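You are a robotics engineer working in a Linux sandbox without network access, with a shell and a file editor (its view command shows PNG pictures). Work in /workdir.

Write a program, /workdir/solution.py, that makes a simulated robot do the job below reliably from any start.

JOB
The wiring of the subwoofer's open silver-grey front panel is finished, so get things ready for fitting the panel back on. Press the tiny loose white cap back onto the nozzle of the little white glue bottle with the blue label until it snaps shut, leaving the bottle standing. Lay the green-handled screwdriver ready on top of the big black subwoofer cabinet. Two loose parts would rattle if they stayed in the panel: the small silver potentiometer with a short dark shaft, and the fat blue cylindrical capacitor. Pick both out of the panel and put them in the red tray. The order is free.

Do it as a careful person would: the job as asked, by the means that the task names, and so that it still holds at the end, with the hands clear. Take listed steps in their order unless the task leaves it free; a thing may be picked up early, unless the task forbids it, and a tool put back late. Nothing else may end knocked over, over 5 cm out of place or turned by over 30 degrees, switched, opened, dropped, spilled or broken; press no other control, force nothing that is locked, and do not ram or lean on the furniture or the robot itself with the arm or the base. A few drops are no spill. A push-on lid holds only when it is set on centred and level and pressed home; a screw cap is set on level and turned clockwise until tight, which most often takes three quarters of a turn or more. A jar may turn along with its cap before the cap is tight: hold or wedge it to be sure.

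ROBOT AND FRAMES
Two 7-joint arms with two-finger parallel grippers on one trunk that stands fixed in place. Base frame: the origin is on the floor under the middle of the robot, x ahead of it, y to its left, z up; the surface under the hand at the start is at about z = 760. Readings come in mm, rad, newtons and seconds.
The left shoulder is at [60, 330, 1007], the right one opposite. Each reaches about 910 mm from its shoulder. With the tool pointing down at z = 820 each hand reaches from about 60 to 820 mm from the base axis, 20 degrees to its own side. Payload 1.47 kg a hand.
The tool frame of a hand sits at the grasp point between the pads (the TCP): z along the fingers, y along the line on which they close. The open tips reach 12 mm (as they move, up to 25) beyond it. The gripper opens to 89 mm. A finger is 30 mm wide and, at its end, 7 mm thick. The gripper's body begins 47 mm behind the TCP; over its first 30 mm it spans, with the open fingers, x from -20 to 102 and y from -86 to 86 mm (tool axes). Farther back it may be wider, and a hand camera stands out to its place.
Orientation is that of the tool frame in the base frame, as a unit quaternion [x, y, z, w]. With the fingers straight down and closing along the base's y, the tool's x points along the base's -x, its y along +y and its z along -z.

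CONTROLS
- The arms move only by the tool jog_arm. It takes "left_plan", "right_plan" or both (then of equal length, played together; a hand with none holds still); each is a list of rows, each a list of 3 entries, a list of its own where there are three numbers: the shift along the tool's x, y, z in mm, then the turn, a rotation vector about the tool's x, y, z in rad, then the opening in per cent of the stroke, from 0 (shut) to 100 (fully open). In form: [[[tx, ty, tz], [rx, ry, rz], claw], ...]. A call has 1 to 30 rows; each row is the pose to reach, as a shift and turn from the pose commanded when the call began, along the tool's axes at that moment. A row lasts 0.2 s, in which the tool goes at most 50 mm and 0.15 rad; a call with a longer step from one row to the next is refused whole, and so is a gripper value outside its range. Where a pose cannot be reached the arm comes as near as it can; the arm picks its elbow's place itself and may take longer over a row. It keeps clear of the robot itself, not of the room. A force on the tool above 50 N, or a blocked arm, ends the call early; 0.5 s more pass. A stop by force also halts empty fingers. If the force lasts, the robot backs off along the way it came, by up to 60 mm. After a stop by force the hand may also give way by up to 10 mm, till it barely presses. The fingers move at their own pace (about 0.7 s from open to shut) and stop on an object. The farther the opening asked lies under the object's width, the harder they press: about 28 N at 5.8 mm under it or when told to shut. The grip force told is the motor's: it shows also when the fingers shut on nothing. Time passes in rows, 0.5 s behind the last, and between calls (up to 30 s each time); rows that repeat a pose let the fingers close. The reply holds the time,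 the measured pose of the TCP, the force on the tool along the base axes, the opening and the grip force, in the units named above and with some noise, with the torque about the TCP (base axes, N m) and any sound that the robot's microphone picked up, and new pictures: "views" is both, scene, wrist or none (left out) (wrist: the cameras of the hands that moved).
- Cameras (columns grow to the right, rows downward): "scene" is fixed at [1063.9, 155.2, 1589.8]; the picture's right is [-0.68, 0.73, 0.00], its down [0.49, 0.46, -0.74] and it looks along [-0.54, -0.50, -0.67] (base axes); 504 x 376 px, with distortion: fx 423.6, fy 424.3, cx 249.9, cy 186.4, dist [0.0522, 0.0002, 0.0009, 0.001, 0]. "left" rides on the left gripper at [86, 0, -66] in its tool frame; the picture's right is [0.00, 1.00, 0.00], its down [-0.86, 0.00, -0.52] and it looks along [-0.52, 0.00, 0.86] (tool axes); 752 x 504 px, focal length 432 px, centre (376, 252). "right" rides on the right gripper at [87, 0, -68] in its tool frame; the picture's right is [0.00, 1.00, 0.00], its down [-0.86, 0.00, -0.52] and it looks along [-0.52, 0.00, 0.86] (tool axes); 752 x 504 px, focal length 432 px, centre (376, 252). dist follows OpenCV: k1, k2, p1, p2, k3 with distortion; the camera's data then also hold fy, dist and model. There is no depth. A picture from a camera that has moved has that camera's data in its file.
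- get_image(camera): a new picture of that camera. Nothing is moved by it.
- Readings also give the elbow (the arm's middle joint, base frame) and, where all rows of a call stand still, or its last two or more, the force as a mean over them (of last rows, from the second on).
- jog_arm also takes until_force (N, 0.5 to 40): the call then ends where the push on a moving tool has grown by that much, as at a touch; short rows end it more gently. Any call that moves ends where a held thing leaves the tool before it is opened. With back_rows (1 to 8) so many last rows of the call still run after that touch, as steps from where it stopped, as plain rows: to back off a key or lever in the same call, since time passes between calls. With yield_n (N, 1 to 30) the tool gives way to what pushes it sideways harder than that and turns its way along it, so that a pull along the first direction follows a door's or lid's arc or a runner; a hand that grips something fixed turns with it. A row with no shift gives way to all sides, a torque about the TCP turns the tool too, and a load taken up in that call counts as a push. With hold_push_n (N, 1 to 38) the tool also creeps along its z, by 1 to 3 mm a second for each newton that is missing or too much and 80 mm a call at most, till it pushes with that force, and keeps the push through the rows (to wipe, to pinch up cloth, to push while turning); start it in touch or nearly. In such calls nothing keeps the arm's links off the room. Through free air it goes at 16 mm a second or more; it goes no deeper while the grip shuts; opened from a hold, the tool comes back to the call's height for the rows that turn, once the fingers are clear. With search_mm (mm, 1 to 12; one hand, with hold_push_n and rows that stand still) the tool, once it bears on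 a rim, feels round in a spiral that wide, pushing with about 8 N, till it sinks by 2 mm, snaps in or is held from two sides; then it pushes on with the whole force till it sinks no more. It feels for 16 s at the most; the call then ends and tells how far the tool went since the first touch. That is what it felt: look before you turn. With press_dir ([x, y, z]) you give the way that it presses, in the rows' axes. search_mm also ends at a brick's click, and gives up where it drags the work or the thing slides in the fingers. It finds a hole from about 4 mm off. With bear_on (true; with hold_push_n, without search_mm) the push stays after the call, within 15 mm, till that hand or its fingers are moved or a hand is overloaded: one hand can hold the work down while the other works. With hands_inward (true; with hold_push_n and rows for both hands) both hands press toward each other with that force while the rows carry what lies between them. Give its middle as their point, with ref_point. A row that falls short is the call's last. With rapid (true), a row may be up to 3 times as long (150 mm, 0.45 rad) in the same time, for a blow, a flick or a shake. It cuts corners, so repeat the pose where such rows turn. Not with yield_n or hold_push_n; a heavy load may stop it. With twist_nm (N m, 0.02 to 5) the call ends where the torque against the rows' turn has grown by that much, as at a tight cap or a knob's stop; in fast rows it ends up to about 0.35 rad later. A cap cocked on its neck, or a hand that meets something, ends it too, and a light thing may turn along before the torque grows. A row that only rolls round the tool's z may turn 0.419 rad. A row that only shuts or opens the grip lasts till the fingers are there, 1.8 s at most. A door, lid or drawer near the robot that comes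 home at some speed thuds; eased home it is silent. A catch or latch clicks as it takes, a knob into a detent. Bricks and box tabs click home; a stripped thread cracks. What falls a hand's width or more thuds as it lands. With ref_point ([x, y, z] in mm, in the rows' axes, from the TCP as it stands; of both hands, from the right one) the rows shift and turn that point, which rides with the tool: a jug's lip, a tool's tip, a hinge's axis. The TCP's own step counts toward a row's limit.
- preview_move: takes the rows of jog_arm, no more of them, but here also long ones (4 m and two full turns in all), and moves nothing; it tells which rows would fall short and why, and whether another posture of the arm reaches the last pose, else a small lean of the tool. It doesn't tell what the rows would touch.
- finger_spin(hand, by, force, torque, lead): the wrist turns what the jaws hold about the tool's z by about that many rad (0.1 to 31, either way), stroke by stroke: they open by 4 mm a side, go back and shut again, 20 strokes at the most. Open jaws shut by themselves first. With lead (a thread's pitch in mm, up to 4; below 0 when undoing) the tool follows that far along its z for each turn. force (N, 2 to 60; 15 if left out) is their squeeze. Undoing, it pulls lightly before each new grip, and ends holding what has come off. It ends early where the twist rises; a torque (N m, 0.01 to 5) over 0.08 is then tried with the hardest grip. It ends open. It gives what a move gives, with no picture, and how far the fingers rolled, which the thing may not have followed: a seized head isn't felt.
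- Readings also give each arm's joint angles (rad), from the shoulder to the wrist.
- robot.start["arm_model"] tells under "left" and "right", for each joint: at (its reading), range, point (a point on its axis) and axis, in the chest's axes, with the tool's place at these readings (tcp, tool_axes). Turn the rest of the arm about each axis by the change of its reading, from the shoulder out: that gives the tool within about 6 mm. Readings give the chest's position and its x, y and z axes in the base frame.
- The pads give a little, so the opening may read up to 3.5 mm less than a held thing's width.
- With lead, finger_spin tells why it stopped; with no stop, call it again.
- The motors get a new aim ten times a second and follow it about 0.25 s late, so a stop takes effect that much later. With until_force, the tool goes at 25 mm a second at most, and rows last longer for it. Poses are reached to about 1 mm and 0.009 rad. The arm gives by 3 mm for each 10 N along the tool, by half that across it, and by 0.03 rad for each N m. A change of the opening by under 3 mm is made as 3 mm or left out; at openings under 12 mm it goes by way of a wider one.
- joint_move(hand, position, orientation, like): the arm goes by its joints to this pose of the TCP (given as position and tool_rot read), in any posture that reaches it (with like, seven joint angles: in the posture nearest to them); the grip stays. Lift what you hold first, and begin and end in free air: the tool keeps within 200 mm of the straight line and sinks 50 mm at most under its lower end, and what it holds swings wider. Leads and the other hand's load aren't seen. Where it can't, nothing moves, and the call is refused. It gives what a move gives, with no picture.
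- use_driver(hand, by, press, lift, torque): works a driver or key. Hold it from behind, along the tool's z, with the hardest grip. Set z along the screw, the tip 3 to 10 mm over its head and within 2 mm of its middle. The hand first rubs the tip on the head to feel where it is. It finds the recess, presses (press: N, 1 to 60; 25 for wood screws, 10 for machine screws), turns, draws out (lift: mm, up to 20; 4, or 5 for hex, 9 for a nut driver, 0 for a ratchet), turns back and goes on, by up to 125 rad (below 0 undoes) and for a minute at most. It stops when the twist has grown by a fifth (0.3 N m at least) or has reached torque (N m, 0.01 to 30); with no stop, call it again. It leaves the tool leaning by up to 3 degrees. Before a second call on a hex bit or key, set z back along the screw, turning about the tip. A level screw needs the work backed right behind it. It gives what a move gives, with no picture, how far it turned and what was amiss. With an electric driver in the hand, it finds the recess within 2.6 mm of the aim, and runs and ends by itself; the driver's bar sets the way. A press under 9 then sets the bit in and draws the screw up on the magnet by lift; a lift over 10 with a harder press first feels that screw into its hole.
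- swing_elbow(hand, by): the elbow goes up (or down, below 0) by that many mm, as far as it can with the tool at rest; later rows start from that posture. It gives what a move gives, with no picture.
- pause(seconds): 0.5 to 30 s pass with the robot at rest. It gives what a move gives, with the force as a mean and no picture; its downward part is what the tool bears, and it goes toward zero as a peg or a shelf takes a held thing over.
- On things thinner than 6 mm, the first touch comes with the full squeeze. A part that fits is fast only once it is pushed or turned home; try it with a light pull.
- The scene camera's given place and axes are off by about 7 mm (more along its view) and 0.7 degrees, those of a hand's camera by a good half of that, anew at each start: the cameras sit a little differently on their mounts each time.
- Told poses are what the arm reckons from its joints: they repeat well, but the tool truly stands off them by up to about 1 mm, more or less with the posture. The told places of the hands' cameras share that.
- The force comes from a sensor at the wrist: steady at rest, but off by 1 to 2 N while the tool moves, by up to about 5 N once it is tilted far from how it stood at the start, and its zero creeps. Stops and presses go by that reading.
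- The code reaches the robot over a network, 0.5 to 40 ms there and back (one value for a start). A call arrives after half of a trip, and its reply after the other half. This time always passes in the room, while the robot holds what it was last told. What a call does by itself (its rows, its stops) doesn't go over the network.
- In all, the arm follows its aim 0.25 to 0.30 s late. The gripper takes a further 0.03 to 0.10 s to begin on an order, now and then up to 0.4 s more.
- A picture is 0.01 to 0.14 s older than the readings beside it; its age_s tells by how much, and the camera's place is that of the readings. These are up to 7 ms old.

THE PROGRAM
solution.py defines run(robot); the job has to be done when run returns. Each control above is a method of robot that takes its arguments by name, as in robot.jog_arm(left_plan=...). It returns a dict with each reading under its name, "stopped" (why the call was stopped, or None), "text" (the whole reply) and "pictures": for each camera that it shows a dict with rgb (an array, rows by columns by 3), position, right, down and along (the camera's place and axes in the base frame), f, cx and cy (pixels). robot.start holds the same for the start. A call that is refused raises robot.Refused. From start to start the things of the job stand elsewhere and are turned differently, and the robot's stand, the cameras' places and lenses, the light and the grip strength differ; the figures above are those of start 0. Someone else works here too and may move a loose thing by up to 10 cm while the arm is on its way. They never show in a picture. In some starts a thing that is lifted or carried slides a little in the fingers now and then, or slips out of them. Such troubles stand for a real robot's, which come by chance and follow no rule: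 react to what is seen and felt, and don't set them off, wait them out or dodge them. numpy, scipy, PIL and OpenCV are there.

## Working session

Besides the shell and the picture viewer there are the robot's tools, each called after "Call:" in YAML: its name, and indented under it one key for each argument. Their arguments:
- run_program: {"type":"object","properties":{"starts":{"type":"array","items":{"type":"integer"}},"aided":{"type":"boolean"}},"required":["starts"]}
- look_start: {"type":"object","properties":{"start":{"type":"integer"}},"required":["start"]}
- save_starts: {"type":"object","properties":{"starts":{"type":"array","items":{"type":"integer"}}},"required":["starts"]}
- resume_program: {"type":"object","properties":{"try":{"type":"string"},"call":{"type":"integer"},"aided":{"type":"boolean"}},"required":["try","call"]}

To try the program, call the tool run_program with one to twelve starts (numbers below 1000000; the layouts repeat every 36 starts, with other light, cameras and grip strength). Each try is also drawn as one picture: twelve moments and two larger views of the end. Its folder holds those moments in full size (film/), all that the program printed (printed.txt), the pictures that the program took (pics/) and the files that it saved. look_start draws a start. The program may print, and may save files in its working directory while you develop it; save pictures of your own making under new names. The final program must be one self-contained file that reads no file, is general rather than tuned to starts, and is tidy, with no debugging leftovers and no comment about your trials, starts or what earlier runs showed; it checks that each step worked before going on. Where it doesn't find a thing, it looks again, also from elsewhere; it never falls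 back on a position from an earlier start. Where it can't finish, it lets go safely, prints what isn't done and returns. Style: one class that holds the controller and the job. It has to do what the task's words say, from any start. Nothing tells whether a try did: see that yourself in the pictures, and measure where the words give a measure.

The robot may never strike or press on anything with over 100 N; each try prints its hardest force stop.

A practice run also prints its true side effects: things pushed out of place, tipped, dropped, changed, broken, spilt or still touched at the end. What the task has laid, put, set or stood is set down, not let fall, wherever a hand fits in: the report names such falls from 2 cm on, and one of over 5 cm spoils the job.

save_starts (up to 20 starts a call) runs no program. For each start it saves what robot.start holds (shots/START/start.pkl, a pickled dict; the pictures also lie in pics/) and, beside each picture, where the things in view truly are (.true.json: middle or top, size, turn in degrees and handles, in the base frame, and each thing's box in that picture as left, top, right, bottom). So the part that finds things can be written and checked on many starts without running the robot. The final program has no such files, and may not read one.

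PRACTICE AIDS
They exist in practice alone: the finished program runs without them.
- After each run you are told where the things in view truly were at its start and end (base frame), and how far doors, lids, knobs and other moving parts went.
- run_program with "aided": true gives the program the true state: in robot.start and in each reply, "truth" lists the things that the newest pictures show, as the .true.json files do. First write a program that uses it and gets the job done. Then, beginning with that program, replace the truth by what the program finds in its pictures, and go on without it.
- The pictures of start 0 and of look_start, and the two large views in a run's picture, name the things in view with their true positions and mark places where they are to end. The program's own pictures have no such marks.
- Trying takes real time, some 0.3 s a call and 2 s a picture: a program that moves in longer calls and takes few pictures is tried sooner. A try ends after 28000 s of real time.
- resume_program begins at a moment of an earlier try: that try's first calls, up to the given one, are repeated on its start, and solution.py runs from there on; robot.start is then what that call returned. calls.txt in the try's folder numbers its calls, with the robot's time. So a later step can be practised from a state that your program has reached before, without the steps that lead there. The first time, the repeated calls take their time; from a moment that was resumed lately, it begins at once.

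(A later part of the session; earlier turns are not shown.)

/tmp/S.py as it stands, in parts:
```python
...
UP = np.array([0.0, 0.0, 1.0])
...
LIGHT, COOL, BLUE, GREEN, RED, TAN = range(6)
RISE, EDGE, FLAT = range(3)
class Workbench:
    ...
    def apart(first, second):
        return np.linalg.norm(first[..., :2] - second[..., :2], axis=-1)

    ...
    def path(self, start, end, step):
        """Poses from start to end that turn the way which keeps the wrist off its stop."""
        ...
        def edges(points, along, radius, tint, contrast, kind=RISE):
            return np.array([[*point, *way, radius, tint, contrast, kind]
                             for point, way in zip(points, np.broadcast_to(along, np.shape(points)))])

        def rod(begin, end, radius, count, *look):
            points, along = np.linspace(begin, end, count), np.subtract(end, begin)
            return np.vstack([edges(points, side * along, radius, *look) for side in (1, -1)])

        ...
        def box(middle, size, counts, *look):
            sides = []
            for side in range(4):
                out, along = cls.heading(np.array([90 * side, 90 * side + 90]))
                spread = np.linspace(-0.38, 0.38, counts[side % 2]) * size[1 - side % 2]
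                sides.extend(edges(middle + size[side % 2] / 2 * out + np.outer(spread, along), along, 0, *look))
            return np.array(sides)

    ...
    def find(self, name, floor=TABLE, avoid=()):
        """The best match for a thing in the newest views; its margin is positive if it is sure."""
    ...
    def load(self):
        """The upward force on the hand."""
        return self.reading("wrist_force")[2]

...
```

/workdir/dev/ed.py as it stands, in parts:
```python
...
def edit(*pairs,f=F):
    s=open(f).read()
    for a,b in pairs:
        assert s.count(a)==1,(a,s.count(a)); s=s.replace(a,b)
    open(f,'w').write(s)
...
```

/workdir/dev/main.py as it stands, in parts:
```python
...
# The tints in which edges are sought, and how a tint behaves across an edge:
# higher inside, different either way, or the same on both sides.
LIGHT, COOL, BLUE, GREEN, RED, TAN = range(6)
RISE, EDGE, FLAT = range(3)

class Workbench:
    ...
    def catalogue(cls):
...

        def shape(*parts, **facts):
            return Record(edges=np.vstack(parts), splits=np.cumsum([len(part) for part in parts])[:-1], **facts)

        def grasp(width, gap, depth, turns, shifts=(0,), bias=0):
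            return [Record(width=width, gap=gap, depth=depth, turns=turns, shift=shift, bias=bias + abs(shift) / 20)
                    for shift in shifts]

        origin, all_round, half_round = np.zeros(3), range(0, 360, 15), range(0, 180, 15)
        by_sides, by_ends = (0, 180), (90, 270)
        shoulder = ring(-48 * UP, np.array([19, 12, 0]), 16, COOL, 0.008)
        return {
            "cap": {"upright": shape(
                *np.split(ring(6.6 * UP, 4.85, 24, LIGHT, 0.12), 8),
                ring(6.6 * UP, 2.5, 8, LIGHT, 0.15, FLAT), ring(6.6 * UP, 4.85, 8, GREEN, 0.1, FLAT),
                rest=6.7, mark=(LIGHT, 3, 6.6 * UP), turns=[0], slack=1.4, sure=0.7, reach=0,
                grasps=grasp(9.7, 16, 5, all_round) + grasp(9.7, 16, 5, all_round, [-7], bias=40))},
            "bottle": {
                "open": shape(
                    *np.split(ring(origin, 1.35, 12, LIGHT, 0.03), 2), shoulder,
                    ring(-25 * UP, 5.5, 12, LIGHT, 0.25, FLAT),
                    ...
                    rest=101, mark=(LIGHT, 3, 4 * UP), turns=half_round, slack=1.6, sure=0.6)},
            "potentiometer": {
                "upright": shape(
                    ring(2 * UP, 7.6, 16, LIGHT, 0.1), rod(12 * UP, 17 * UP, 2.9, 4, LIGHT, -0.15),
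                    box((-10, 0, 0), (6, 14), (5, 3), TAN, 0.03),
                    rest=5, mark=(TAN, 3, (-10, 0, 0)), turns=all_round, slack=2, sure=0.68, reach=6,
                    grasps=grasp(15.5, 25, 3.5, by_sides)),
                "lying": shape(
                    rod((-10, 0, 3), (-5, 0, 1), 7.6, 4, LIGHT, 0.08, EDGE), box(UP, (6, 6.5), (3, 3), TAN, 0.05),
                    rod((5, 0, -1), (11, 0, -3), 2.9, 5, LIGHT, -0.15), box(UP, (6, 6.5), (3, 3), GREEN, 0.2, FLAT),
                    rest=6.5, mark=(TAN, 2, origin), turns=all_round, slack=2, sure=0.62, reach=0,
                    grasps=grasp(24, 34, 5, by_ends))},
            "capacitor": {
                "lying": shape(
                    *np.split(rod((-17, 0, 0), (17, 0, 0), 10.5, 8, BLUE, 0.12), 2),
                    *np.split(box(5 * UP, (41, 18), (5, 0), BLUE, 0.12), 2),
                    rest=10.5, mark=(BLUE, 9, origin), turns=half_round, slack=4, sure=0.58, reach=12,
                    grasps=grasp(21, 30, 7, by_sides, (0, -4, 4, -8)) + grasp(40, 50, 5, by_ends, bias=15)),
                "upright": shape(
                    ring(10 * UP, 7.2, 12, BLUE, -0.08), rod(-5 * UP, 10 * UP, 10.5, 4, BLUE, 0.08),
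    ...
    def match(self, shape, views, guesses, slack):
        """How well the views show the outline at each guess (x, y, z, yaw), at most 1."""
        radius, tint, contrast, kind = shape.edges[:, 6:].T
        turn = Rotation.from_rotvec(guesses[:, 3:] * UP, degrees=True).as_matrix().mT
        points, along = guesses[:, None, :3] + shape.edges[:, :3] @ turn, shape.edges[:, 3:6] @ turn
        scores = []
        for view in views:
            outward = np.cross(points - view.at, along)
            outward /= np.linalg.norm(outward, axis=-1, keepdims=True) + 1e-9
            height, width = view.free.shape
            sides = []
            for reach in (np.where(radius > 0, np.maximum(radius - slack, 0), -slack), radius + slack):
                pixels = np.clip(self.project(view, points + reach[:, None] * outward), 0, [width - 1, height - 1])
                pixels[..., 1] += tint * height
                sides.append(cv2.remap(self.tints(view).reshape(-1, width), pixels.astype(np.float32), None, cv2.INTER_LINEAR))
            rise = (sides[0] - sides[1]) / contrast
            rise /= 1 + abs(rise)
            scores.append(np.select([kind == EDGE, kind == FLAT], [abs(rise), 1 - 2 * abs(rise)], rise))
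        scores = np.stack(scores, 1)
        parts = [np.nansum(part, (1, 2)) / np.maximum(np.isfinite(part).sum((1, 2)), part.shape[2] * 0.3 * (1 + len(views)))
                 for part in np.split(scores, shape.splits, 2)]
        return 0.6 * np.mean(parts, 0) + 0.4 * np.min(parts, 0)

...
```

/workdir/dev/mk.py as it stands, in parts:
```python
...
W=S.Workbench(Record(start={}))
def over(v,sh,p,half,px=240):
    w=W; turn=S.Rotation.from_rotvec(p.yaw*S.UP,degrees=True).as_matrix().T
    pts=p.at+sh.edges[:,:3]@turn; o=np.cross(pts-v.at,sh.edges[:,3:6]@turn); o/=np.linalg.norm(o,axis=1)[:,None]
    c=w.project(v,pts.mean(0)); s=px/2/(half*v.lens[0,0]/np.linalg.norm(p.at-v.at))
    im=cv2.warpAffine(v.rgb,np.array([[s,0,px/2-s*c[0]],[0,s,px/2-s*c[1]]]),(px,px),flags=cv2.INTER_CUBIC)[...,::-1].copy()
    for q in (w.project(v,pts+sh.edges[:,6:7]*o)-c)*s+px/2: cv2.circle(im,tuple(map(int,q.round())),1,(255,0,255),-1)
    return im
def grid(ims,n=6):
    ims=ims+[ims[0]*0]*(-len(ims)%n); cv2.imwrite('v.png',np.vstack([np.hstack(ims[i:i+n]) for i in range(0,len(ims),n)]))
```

```bash
cd /workdir/dev; cat t.py; echo ------; cat fp.py; echo -----; cat build.sh; echo ----; cat src/x_drop.py; ls . src; ls /workdir
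```

```text
from mk import *
C=pickle.load(open('/tmp/fallen.pkl','rb')); seen={}
for c in C:
    key=c.k,c.name,c.d<330
    seen[key]=seen.get(key,0)+1
    if c.name=='cap' or seen[key]>1: continue
    W.views=c.views; allsh=W.shapes[c.name]; o=[]
    for n,sh in allsh.items():
        W.shapes[c.name]={n:sh}; p=W.find(c.name); o.append('%s %.2f %s %s'%(n,p.margin,(p.at-c.t['centre']).round(),parts(W,sh,c.views,p)))
    W.shapes[c.name]=allsh
    print(c.k,c.name[:3],'%.0f'%c.d,*o,sep=' | ')
------
from mk import *
R={}
for k in ('11:31','10:10','11:34'):
    w,G=groups(k,200)
    for g in G[1:]:
        if len(g.views)<3: continue
        w.views=g.views
        for a in sys.argv[1:]:
            name,n=a.split('.'); allsh=w.shapes[name]; sh=allsh[n]; w.shapes[name]={n:sh}; t=true(g.T,name)
            usual=n==list(allsh)[0]
            p=w.find(name,avoid=[t.at] if usual else ()); w.shapes[name]=allsh
            if not usual or w.apart(p.at,t.at)>15: R.setdefault(a,[]).append((p.margin,k,g.n,parts(w,sh,g.views,p),over(g.views[0],sh,p,30)))
        for v in g.views: del v.tints
ims=[]
for a,r in R.items():
    r.sort(key=lambda x:-x[0]); print(a,*['%.2f %s'%(x[0],x[3]) for x in r[:6]]); ims+=[label(x[4],'%s %d %.2f'%(x[1],x[2],x[0])) for x in r[:6]]
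grid(ims)
-----
cd /workdir/dev; cat main.py src/y_notes.py $1 src/z_log.py > ../solution.py; python3 -m py_compile ../solution.py
----


class Bench(Bench):
    WHICH=('cap','screwdriver','potentiometer','capacitor'); due=None
    def follow(self,poses,**k):
        if self.due is None:
            rng=np.random.default_rng(int(self.robot.start['pictures']['scene']['rgb'].sum()))
            self.due={n:int(rng.integers(1,6)) for n in self.WHICH}
        r=super().follow(poses,**k)
        if self.held and self.held.name in self.due:
            self.due[self.held.name]-=1
            if self.due[self.held.name]==0:
                keep=dict(self.readings); print('DROP',self.held.name,self.robot.n,self.in_room(self.held.grip).round())
                self.set_opening(float(self.reading('width'))+4); self.set_opening(0); self.readings['pictures']=keep['pictures']
        return r
.:
__pycache__
acc.py
ana.py
build.sh
cal.pkl
depth.py
ds.py
e1.py
e2.py
e3.py
e4.py
ed.py
ev.py
fing.py
fp.py
kin.py
lg.py
main.py
main_v1_good.py
marg.py
mk.py
nt.py
pics.py
plans.py
s0.png
s1.png
s2.png
sheet.py
short.sh
src
t.py
t2.py
tilts.py
truth.py
un.py
v.png
v1.png
vis.py
xlib.py

src:
a_head.py
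b_geo.py
c_move.py
d_see.py
d_xfind.py
e_job.py
x_drop.py
y_notes.py
y_truth.py
z_log.py
__pycache__
dev
pics
runs
shots
solution.py
start0
```

```bash
cd /workdir/dev; cat mk.py; cat ds.py | head -60; cat src/y_notes.py src/z_log.py; time python3 t.py
```

```text
# cache (triple, hover) views for a thing
from ds import *
def cases(name,*runs):
    out=[]
    for k in keys(*runs):
        fn='/tmp/case_%s_%s.pkl'%(k.split('/')[-2],name)
        if not os.path.exists(fn):
            w,G=groups(k,400); C=[]
            for a,b in zip(G,G[1:]):
                if b.tag.endswith('pick:'+name) and len(a.views)==3: C.append(Record(k=k.split('/')[-2][2:].replace('_start',':'),views=a.views,hover=b.views,T=b.T))
            pickle.dump(C,open(fn,'wb'))
        out+=pickle.load(open(fn,'rb'))
    return out
W=S.Workbench(Record(start={}))
def over(v,sh,p,half,px=240):
    w=W; turn=S.Rotation.from_rotvec(p.yaw*S.UP,degrees=True).as_matrix().T
    pts=p.at+sh.edges[:,:3]@turn; o=np.cross(pts-v.at,sh.edges[:,3:6]@turn); o/=np.linalg.norm(o,axis=1)[:,None]
    c=w.project(v,pts.mean(0)); s=px/2/(half*v.lens[0,0]/np.linalg.norm(p.at-v.at))
    im=cv2.warpAffine(v.rgb,np.array([[s,0,px/2-s*c[0]],[0,s,px/2-s*c[1]]]),(px,px),flags=cv2.INTER_CUBIC)[...,::-1].copy()
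    for q in (w.project(v,pts+sh.edges[:,6:7]*o)-c)*s+px/2: cv2.circle(im,tuple(map(int,q.round())),1,(255,0,255),-1)
    return im
def grid(ims,n=6):
    ims=ims+[ims[0]*0]*(-len(ims)%n); cv2.imwrite('v.png',np.vstack([np.hstack(ims[i:i+n]) for i in range(0,len(ims),n)]))
from lg import *
import types,os,time
from types import SimpleNamespace as Record
from sheet import sheet
def module():
    S=types.ModuleType('S'); src=open('/workdir/dev/main.py').read() if os.path.exists('/workdir/dev/main.py') else ''.join(open(f).read() for f in sorted(glob.glob('/workdir/dev/src/[a-e]*.py')))
    open('/tmp/S.py','w').write(src); exec(compile(src,'/tmp/S.py','exec'),S.__dict__); return S
S=module()
NAMES={'cap':'glue cap','bottle':'instant glue bottle','screwdriver':'green screwdriver','potentiometer':'loose potentiometer','capacitor':'blue capacitor','tray':'red scrap tray','cabinet':'subwoofer cabinet'}
def true(T,name):
    t=T.get(NAMES[name]); hd=S.Workbench.heading
    if not t: return None
    at=np.array(t.get('centre',t.get('top')),float); yaw=t['yaw']
    if name=='cap': at[2]+=.4
    if name=='bottle': at[2]=861
    if name=='screwdriver': at-=42*hd(yaw)
    if name in('capacitor','cabinet','potentiometer'): yaw+=90
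    if name=='potentiometer': at[2]-=6.5; at+=2.7*hd(yaw)
    if name=='cabinet': at[2]=993
    return Record(at=at,yaw=yaw,tilt=t.get('tilt'))
def groups(key,upto=260):
    """yields bench, list of groups (tag, n, views, truth)"""
    L,_=load(key); h=hand(L); w=S.Workbench(Record(start=dec(L[0]['reply']))); G=[]; T={}
    for e in L[::-1]:
        for t in e['reply'].get('truth') or []:
            if 'size' in t and ('centre' in t or 'tray' in t['name']): T[t['name']]=t
    G.append(Record(tag='start',n=0,views=[w.view(c) for c in('scene','left','right')],T=dict(T))); w.hand=h
    for e in L[1:upto]:
        for t in e['reply'].get('truth') or []:
            if 'size' in t and ('centre' in t or 'tray' in t['name']): T[t['name']]=t
        if h not in e['reply']['pictures']: continue
        w.take(dec(e['reply'])); v=w.view(); v.n=e['n']; v.width=e['reply'][h+'_width']; st=[s for s in e['stack'] if s not in('follow','move','attempt','<lambda>','travel')]; tag='/'.join(st)
        if 'inspect' in st and G[-1].tag==tag and len(G[-1].views)<3:
            g=G[-1]; g.views.append(v); g.T=dict(T)
            if len(g.views)==3 and v.width>85:
                w.finger_pictures+=[cv2.cvtColor(v.rgb,cv2.COLOR_RGB2GRAY) for v in g.views]
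                if len(w.finger_pictures)<=15: w.calibrate(v.lens)
                for v in g.views: w.seat(v,w.mount)
        else: G.append(Record(tag=tag,n=e['n'],views=[v],T=dict(T)))
    return w,G
def keys(*runs): return [f for r in runs for f in sorted(glob.glob('/workdir/runs/%03d_*/log.pkl'%r),key=lambda f:int(f.split('start')[1].split('/')[0]))]
def crop(v,at,half,px=160):
    s=2*half/px; M=S.Workbench.homography(v,at[2])@np.array([[s,0,at[0]-half+s/2],[0,-s,at[1]+half-s/2],[0,0,1]])
    return cv2.warpPerspective(v.rgb,M,(px,px),flags=cv2.WARP_INVERSE_MAP|cv2.INTER_CUBIC)[...,::-1].copy()
def label(im,t): cv2.putText(im,str(t),(3,12),0,.4,(0,255,255),1); return im
def draw(w,v,name,p,half,px=320,mark=True):
    sh=w.shapes[name]; turn=S.Rotation.from_rotvec(p.yaw*S.UP,degrees=True).as_matrix().T
    pts=p.at+sh.edges[:,:3]@turn; o=np.cross(pts-v.at,sh.edges[:,3:6]@turn); o/=np.linalg.norm(o,axis=1)[:,None]
    q=w.at_height(v,w.project(v,pts+sh.edges[:,6:7]*o),p.at[2])-p.at; im=crop(v,p.at,half,px)
    if mark:
      for x,y,_ in q: cv2.circle(im,(int(px/2+x/half*px/2),int(px/2-y/half*px/2)),1,(255,0,255),-1)
    return im

def sel(G,*subs,i=0): return [g for g in G if all(s in g.tag for s in subs)][i]
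def parts(w,shape,views,p,k=.8):
    out=[]
    for e in np.split(shape.edges,shape.splits):
        out.append(w.match(Record(edges=e,splits=[]),views,np.r_[p.at,p.yaw][None],k*shape.slack)[0])
    return (np.array(out)*100).astype(int)
def hmap(w,c,at,half,lo,hi,px=300):


class Bench(Workbench):
    notes=[]
    def find(self,name,*a,**k):
        p=super().find(name,*a,**k); self.notes.append((self.robot.n-1,'find',name,p.at,p.yaw,p.margin,[k for k,v in self.shapes[name].items() if v is p.shape][0])); return p
    def still_there(self,name,*a,**k):
        o=self.places[name]; m=self.refine(o.shape,[self.view()],np.r_[o.at,o.yaw],True).margin
        ok=super().still_there(name,*a,**k); p=self.places[name]; self.notes.append((self.robot.n-1,'still',name,p.at,p.yaw,m,ok)); return ok
    def cheapest(self,poses,cost):
        p=poses[cost.argmin()]; p=p[1] if isinstance(p,tuple) else p
        if p.ndim==1: self.notes.append((self.robot.n-1,'plan',sys._getframe(1).f_code.co_name,p,0,cost.min(),''))
        return Workbench.cheapest(poses,cost)


import pickle, traceback, sys, time
class Spy:
    def __init__(s,r): s.r=r; s.start=r.start; s.Refused=r.Refused; s.log=[]; s.n=0; s.T={}; s.note('start',{},r.start)
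    def note(s,name,k,r):
        f=sys._getframe(); st=[]
        while f: 
            if 'self' in f.f_locals: st.append(f.f_code.co_name+(':'+f.f_locals['name'] if isinstance(f.f_locals.get('name'),str) else ''))
            if f.f_code.co_name=='attempt': break
            f=f.f_back
        q=dict(r); q['pictures']={c:{**p,'rgb':cv2.imencode('.png',p['rgb'],[cv2.IMWRITE_PNG_COMPRESSION,1])[1]} for c,p in (r.get('pictures') or {}).items()}
        s.log.append(dict(n=s.n,call=name,args=k,stack=st[::-1][1:],reply=q)); s.n+=1
        for t in r.get('truth') or []:
            if 'size' in t and ('centre' in t or 'tray' in t['name']): s.T[t['name']]=t
    def __getattr__(s,name):
        def f(**k):
            r=getattr(s.r,name)(**k); s.note(name,k,r); return r
        return f
def run(robot):
    spy=Spy(robot); w=Bench(spy)
    try: w.work()
    except Exception: traceback.print_exc(file=sys.stdout)
    finally: pickle.dump((spy.log,w.notes),open('log.pkl','wb'))
12:0 | pot | 267 | upright -0.29 [  71. -108.   -1.] [41 41 37] | lying 0.04 [ 3. -1.  1.] [65 61 59 91]
12:0 | pot | 468 | upright -0.18 [  71. -108.   -3.] [50 60 46] | lying 0.08 [-6.  6.  2.] [88 60 63 95]
12:1 | pot | 271 | upright -0.33 [121.  49.  -1.] [23 65 40] | lying 0.10 [-0.  2.  0.] [63 74 79 91]
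12:1 | pot | 451 | upright -0.26 [ -8. 319.  -1.] [69 72 22] | lying 0.09 [-1.  3.  0.] [63 65 76 97]
12:4 | pot | 267 | upright -0.19 [-5. 10. -1.] [57 43 55] | lying 0.17 [3. 2. 0.] [87 76 79 79]
12:4 | pot | 447 | upright -0.20 [-9.  3. -1.] [45 53 48] | lying 0.16 [2. 3. 0.] [86 69 78 97]
12:7 | pot | 278 | upright -0.29 [130.  53.  15.] [31 86 26] | lying -0.01 [-5. -7.  8.] [53 55 69 89]
12:7 | pot | 458 | upright -0.21 [ 228. -205.   19.] [39 51 63] | lying 0.08 [3. 3. 0.] [81 57 79 99]
12:0 | cap | 244 | lying -0.24 [-8.  9.  9.] [32 27 29 63] | upright 0.08 [-4.  3. 14.] [79 52]
12:1 | cap | 259 | lying 0.20 [ 0.  0. -0.] [80 80 77 77] | upright -0.32 [-3. 14. 15.] [20 19]
12:4 | cap | 260 | lying 0.22 [1. 1. 3.] [81 80 80 78] | upright -0.20 [ 2.  3. 16.] [11 80]
12:4 | cap | 349 | lying 0.22 [0. 2. 1.] [81 80 79 79] | upright -0.21 [ 2.  6. 16.] [15 68]
12:7 | cap | 497 | lying 0.17 [ 1. -1.  1.] [77 73 77 73] | upright -0.22 [  8. -15.  10.] [23 43]
12:7 | cap | 254 | lying 0.19 [-0. -0. -1.] [79 78 75 77] | upright -0.25 [109. 102.  28.] [25 31]
real	0m17.466s
user	0m16.936s
sys	0m0.936s
```

```bash
cd /workdir/dev; cat > t3.py <<'E'
from mk import *
C=pickle.load(open('/tmp/fallen.pkl','rb')); seen={}; ims=[]
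for c in C:
    key=c.k,c.name,c.d<330
    seen[key]=seen.get(key,0)+1
    if c.name!='potentiometer' or seen[key]>1 or c.d>330: continue
    W.views=c.views; allsh=W.shapes[c.name]; sh=allsh['lying']
    W.shapes[c.name]={'l':sh}; p=W.find(c.name); W.shapes[c.name]=allsh
    print(c.k,c.t['centre'],c.t['size'],c.t.get('tilt'),c.t['yaw'],p.at.round(),p.yaw)
    ims+=[over(v,sh,p,22,300) for v in c.views[:2]]
grid(ims,4)
E
python3 t3.py
```

```text
12:0 [536.0, -298.0, 777.0] [16.0, 21.0, 24.0] 92 36.0 [ 539. -299.  778.] 48.78181818181819
12:1 [490.0, 420.0, 766.0] [16.0, 21.0, 24.0] 106 -168.0 [490. 422. 766.] 171.83636363636364
12:4 [535.0, 4.0, 766.0] [16.0, 21.0, 24.0] 106 118.0 [538.   6. 766.] 72.0909090909091
12:7 [414.0, 507.0, 766.0] [16.0, 21.0, 24.0] 106 108.0 [409. 500. 774.] 54.18181818181818
```

View /workdir/dev/v.png

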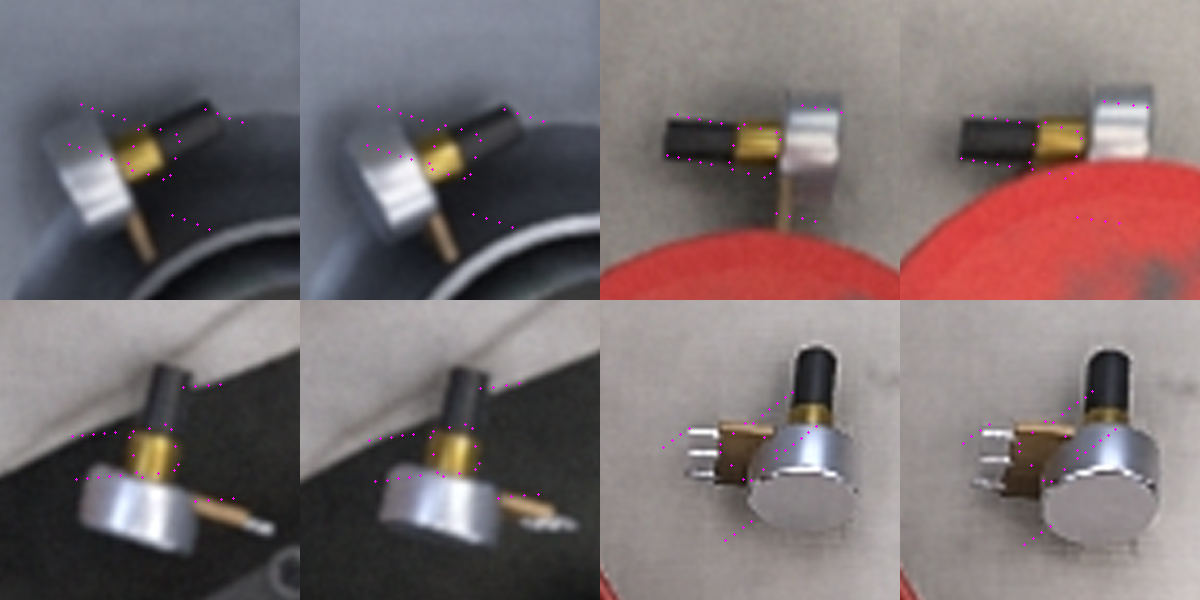

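```bash
cd /workdir/dev; cat ed.py; cat > /tmp/e.py <<'E'
import sys; sys.path.insert(0,'/workdir/dev')
from ed import *
edit(('''            for reach in (np.where(radius > 0, np.maximum(radius - slack, 0), -slack), radius + slack):
''','''            for reach in (np.where(radius > 0, np.maximum(radius - slack, 0), radius - slack), abs(radius) + slack):
'''),
('''                    rod((-10, 0, 3), (-5, 0, 1), 7.6, 4, LIGHT, 0.08, EDGE), box(UP, (6, 6.5), (3, 3), TAN, 0.05),
                    rod((5, 0, -1), (11, 0, -3), 2.9, 5, LIGHT, -0.15), box(UP, (6, 6.5), (3, 3), GREEN, 0.2, FLAT),
                    rest=6.5, mark=(TAN, 2, origin), turns=all_round, slack=2, sure=0.62, reach=0,
''','''                    *np.split(box(UP, (5.5, 6.5), (2, 2), TAN, 0.05), 4),
                    pairs(can, shaft, LIGHT, 0.2), pairs(shaft[:1], shaft[2:], LIGHT, 0.6, FLAT),
                    np.vstack([pairs(can, shaft, tint, 0.1, FLAT) for tint in (GREEN, RED, TAN)]),
                    box((-7, 0, 3), (8, 15.5), (4, 2), LIGHT, 0.06, EDGE),
                    rest=6.5, mark=(TAN, 2, origin), turns=all_round, slack=2, sure=0.62, reach=0,
'''),
('''        def shape(*parts''','''        def pairs(insides, outsides, *look):
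            return np.vstack([edges([(inside + outside) / 2], np.cross(UP, outside - inside),
                                    2 - cls.apart(inside, outside) / 2, *look)
                              for inside, outside in zip(insides, outsides)])

        def shape(*parts'''),
('''        return {
            "cap": {''','''        can, shaft = np.linspace((-7, -4, 6), (-7, 4, 6), 3), np.linspace((6, 0, 0), (10, 0, -1), 3)
        return {
            "cap": {'''))
E
python3 /tmp/e.py; python3 t.py | grep pot; python3 t3.py >/dev/null; cp v.png v1.png; time python3 fp.py potentiometer.lying
```

```text
F='/workdir/dev/main.py'
def edit(*pairs,f=F):
    s=open(f).read()
    for a,b in pairs:
        assert s.count(a)==1,(a,s.count(a)); s=s.replace(a,b)
    open(f,'w').write(s)
def between(a,b,new,f=F):
    s=open(f).read(); assert s.count(a)==1,a; i=s.index(a); j=s.index(b,i) if b else len(s); open(f,'w').write(s[:i]+new+s[j:])
12:0 | pot | 267 | upright -0.29 [  71. -108.   -1.] [41 41 37] | lying 0.21 [ 3.  1. -1.] [81 80 81 80 81 96 92 80]
12:0 | pot | 468 | upright -0.18 [  71. -108.   -3.] [50 60 46] | lying 0.13 [3. 1. 3.] [74 72 71 69 82 99 79 75]
12:1 | pot | 271 | upright -0.33 [121.  49.  -1.] [23 65 40] | lying 0.13 [0. 3. 0.] [79 80 81 77 81 78 74 70]
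12:1 | pot | 451 | upright -0.26 [ -8. 319.  -1.] [69 72 22] | lying 0.11 [-1.  2.  0.] [69 70 73 71 81 88 70 70]
12:4 | pot | 267 | upright -0.19 [-5. 10. -1.] [57 43 55] | lying 0.18 [3. 3. 0.] [81 76 82 76 80 90 80 92]
12:4 | pot | 447 | upright -0.20 [-9.  3. -1.] [45 53 48] | lying 0.11 [2. 3. 0.] [73 66 76 66 80 87 84 90]
12:7 | pot | 278 | upright -0.29 [130.  53.  15.] [31 86 26] | lying -0.03 [-6. -5.  0.] [54 63 46 73 68 88 81 58]
12:7 | pot | 458 | upright -0.21 [ 228. -205.   19.] [39 51 63] | lying -0.07 [3. 1. 7.] [52 53 54 53 52 57 80 53]
potentiometer.lying 0.12 [71 76 74 71 69 83 92 73] 0.08 [76 80 80 81 61 64 89 70] 0.07 [78 80 79 67 65 61 91 69] 0.07 [65 65 65 67 67 87 80 73] 0.06 [70 71 66 73 64 79 64 75] 0.06 [62 77 73 71 69 72 63 81]
real	0m38.277s
user	0m39.016s
sys	0m0.896s
```

View /workdir/dev/v1.png

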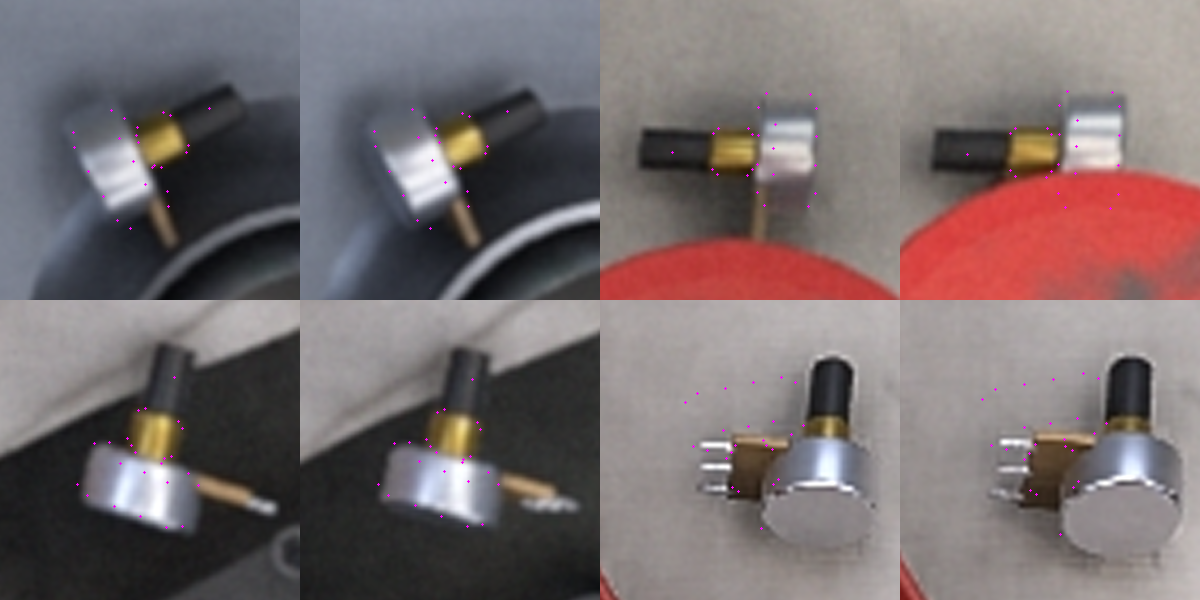

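View /workdir/dev/v.png

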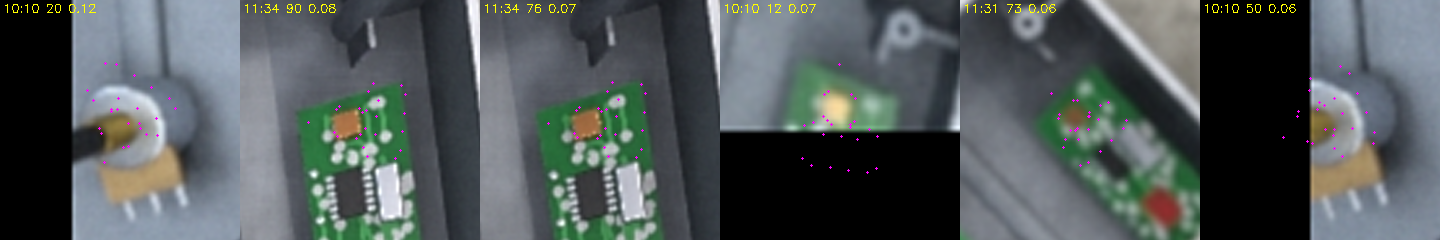

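```bash
cd /workdir/dev; cat > /tmp/e.py <<'E'
import sys; sys.path.insert(0,'/workdir/dev')
from ed import *
edit(('''                    np.vstack([pairs(can, shaft, tint, 0.1, FLAT) for tint in (GREEN, RED, TAN)]),
                    box((-7, 0, 3), (8, 15.5), (4, 2), LIGHT, 0.06, EDGE),
                    rest=6.5, mark=(TAN, 2, origin), turns=all_round, slack=2, sure=0.62, reach=0,
''','''                    pairs(can, shaft, RED, 0.15, NONE), pairs(can, shaft, GREEN, 0.1, NONE),
                    box((-7, 0, 3), (8, 15.5), (4, 2), LIGHT, 0.06, EDGE),
                    rest=6.5, mark=(TAN, 2, origin), turns=all_round, slack=2, sure=0.7, reach=0,
'''),
('''# higher inside, different either way, or the same on both sides.''','''# higher inside, different either way, the same on both sides, or on neither side.'''),
('RISE, EDGE, FLAT = range(3)','RISE, EDGE, FLAT, NONE = range(4)'),
('''            rise = (sides[0] - sides[1]) / contrast
''','''            rise = np.where(kind == NONE, np.maximum(*sides).clip(0), sides[0] - sides[1]) / contrast
'''),
('''kind == FLAT], [abs''','''kind >= FLAT], [abs'''))
E
python3 /tmp/e.py; python3 t.py | grep pot; time python3 fp.py potentiometer.lying
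```

```text
12:0 | pot | 267 | upright -0.29 [  71. -108.   -1.] [41 41 37] | lying 0.14 [ 3.  1. -1.] [ 81  80  81  80  81  96 100 100  80]
12:0 | pot | 468 | upright -0.18 [  71. -108.   -3.] [50 60 46] | lying 0.07 [3. 1. 3.] [ 74  72  71  69  82  99 100 100  75]
12:1 | pot | 271 | upright -0.33 [121.  49.  -1.] [23 65 40] | lying 0.06 [0. 3. 0.] [ 79  80  81  77  81  77  72 100  70]
12:1 | pot | 451 | upright -0.26 [ -8. 319.  -1.] [69 72 22] | lying 0.05 [-1.  1.  0.] [ 70  68  74  71  83  83  80 100  75]
12:4 | pot | 267 | upright -0.19 [-5. 10. -1.] [57 43 55] | lying 0.13 [3. 3. 0.] [ 81  76  82  76  80  92 100 100  92]
12:4 | pot | 447 | upright -0.20 [-9.  3. -1.] [45 53 48] | lying 0.06 [2. 4. 0.] [69 68 70 69 80 91 97 96 85]
12:7 | pot | 278 | upright -0.29 [130.  53.  15.] [31 86 26] | lying -0.08 [-6. -5.  7.] [ 63  67  64  52  59  91  61 100  54]
12:7 | pot | 458 | upright -0.21 [ 228. -205.   19.] [39 51 63] | lying -0.13 [3. 2. 6.] [ 52  53  54  53  52  56  72 100  52]
potentiometer.lying 0.06 [ 71  76  75  72  69  81 100 100  72] 0.01 [ 66  66  68  67  63  91 100 100  67] -0.00 [62 77 73 71 69 73 83 81 81] -0.01 [69 60 67 58 68 91 99 99 73] -0.03 [ 62  61  61  61  60  71 100 100  68] -0.04 [64 63 60 64 69 74 83 83 70]
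real	0m36.601s
user	0m37.500s
sys	0m0.707s
```

View /workdir/dev/v.png

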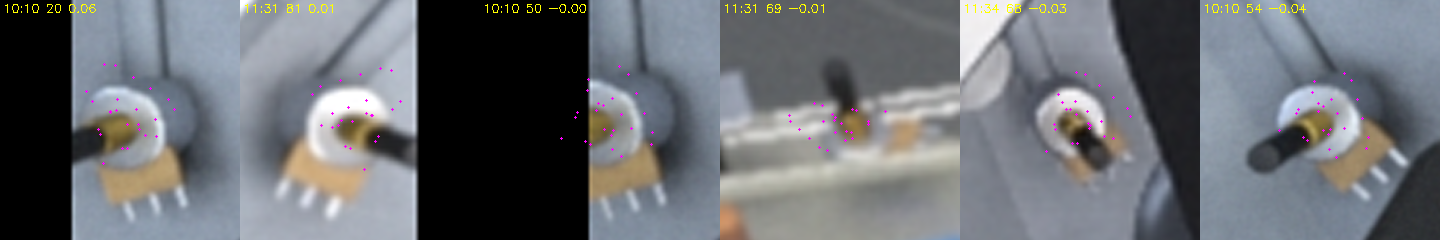

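```bash
cd /workdir/dev; sh build.sh src/x_drop.py; cat ana.py | head -50
```

```text
from lg import *
from scipy.spatial.transform import Rotation as Rot
N={'cap':'glue cap','bot':'glue bottle','sd':'green screwdriver','pot':'potentiometer','C':'blue capacitor','tray':'scrap tray','spool':'red solder spool','panel':'front panel','bp':'black test probe','rp':'red test probe'}
H={'cap':'cap_bottle','sd':'lay_screwdriver','pot':'put_in_tray:potentiometer','C':'put_in_tray:capacitor'}
def ana(f):
    L,_=load(f); h=hand(L); out=[]; last={}; inh={}
    touches=0; Fm=0
    for i,e in enumerate(L):
        r=e['reply']
        if h+'_position' not in r: continue
        F=np.array(r[h+'_wrist_force']); w=r[h+'_width']
        if np.linalg.norm(F)>Fm: Fm=np.linalg.norm(F); Fi=i
        if r.get('heard'): out.append('%s@%d(%.0fN)'%(r['heard'],i,F[2]))
        if r['stopped']:
            if 'as was asked' not in r['stopped']: out.append('STOP@%d %s'%(i,r['stopped'][-50:]))
            elif any('pick' in s for s in e['stack']): out.append('picktouch@%d'%i)
            elif 'cap_bottle' in e['stack']: touches+=1
        for k,n in N.items():
            t=tr(r,n)
            held=k in H and H[k] in e['stack'] and r[h+'_gripper_force']>10 and w>3
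            if not held: inh.pop(k,None)
            if held: last.pop(k,None)
            if not t: continue
            c=np.array(t['centre'])
            if held:
                g=np.r_[Rot.from_quat(r[h+'_tool_rot']).inv().apply(c-r[h+'_position']),t['tilt']]
                if k in inh and (np.linalg.norm((g-inh[k])[:3])>2 or abs(g[3]-inh[k][3])>3): out.append('%s slid@%d %s'%(k,i,g-inh[k])); inh[k]=g
                inh.setdefault(k,g)
            else:
                if k in last and np.linalg.norm(c-last[k])>2.5: out.append('%s moved@%d %s'%(k,i,c-last[k])); last[k]=c
                last.setdefault(k,c)
    ok=[np.linalg.norm(last['cap']-last['bot']-[0,0,47])<1.8 and last['cap'][2]<858.5 if 'cap' in last else 0,'sd' in last and last['sd'][2]>1000]+[k in last and np.linalg.norm(last[k]-last['tray'])<45 for k in('C','pot')] if last else []
    print(f.split('/')[-2],h[0],''.join('+' if o else '-' for o in ok),'touch',touches,'F%.0f@%d'%(Fm,Fi),'; '.join(out))
for run in sys.argv[1:]:
    for f in sorted(glob.glob('/workdir/runs/%03d_*/log.pkl'%int(run)),key=lambda f:int(f.split('start')[1].split('/')[0])): ana(f)
```

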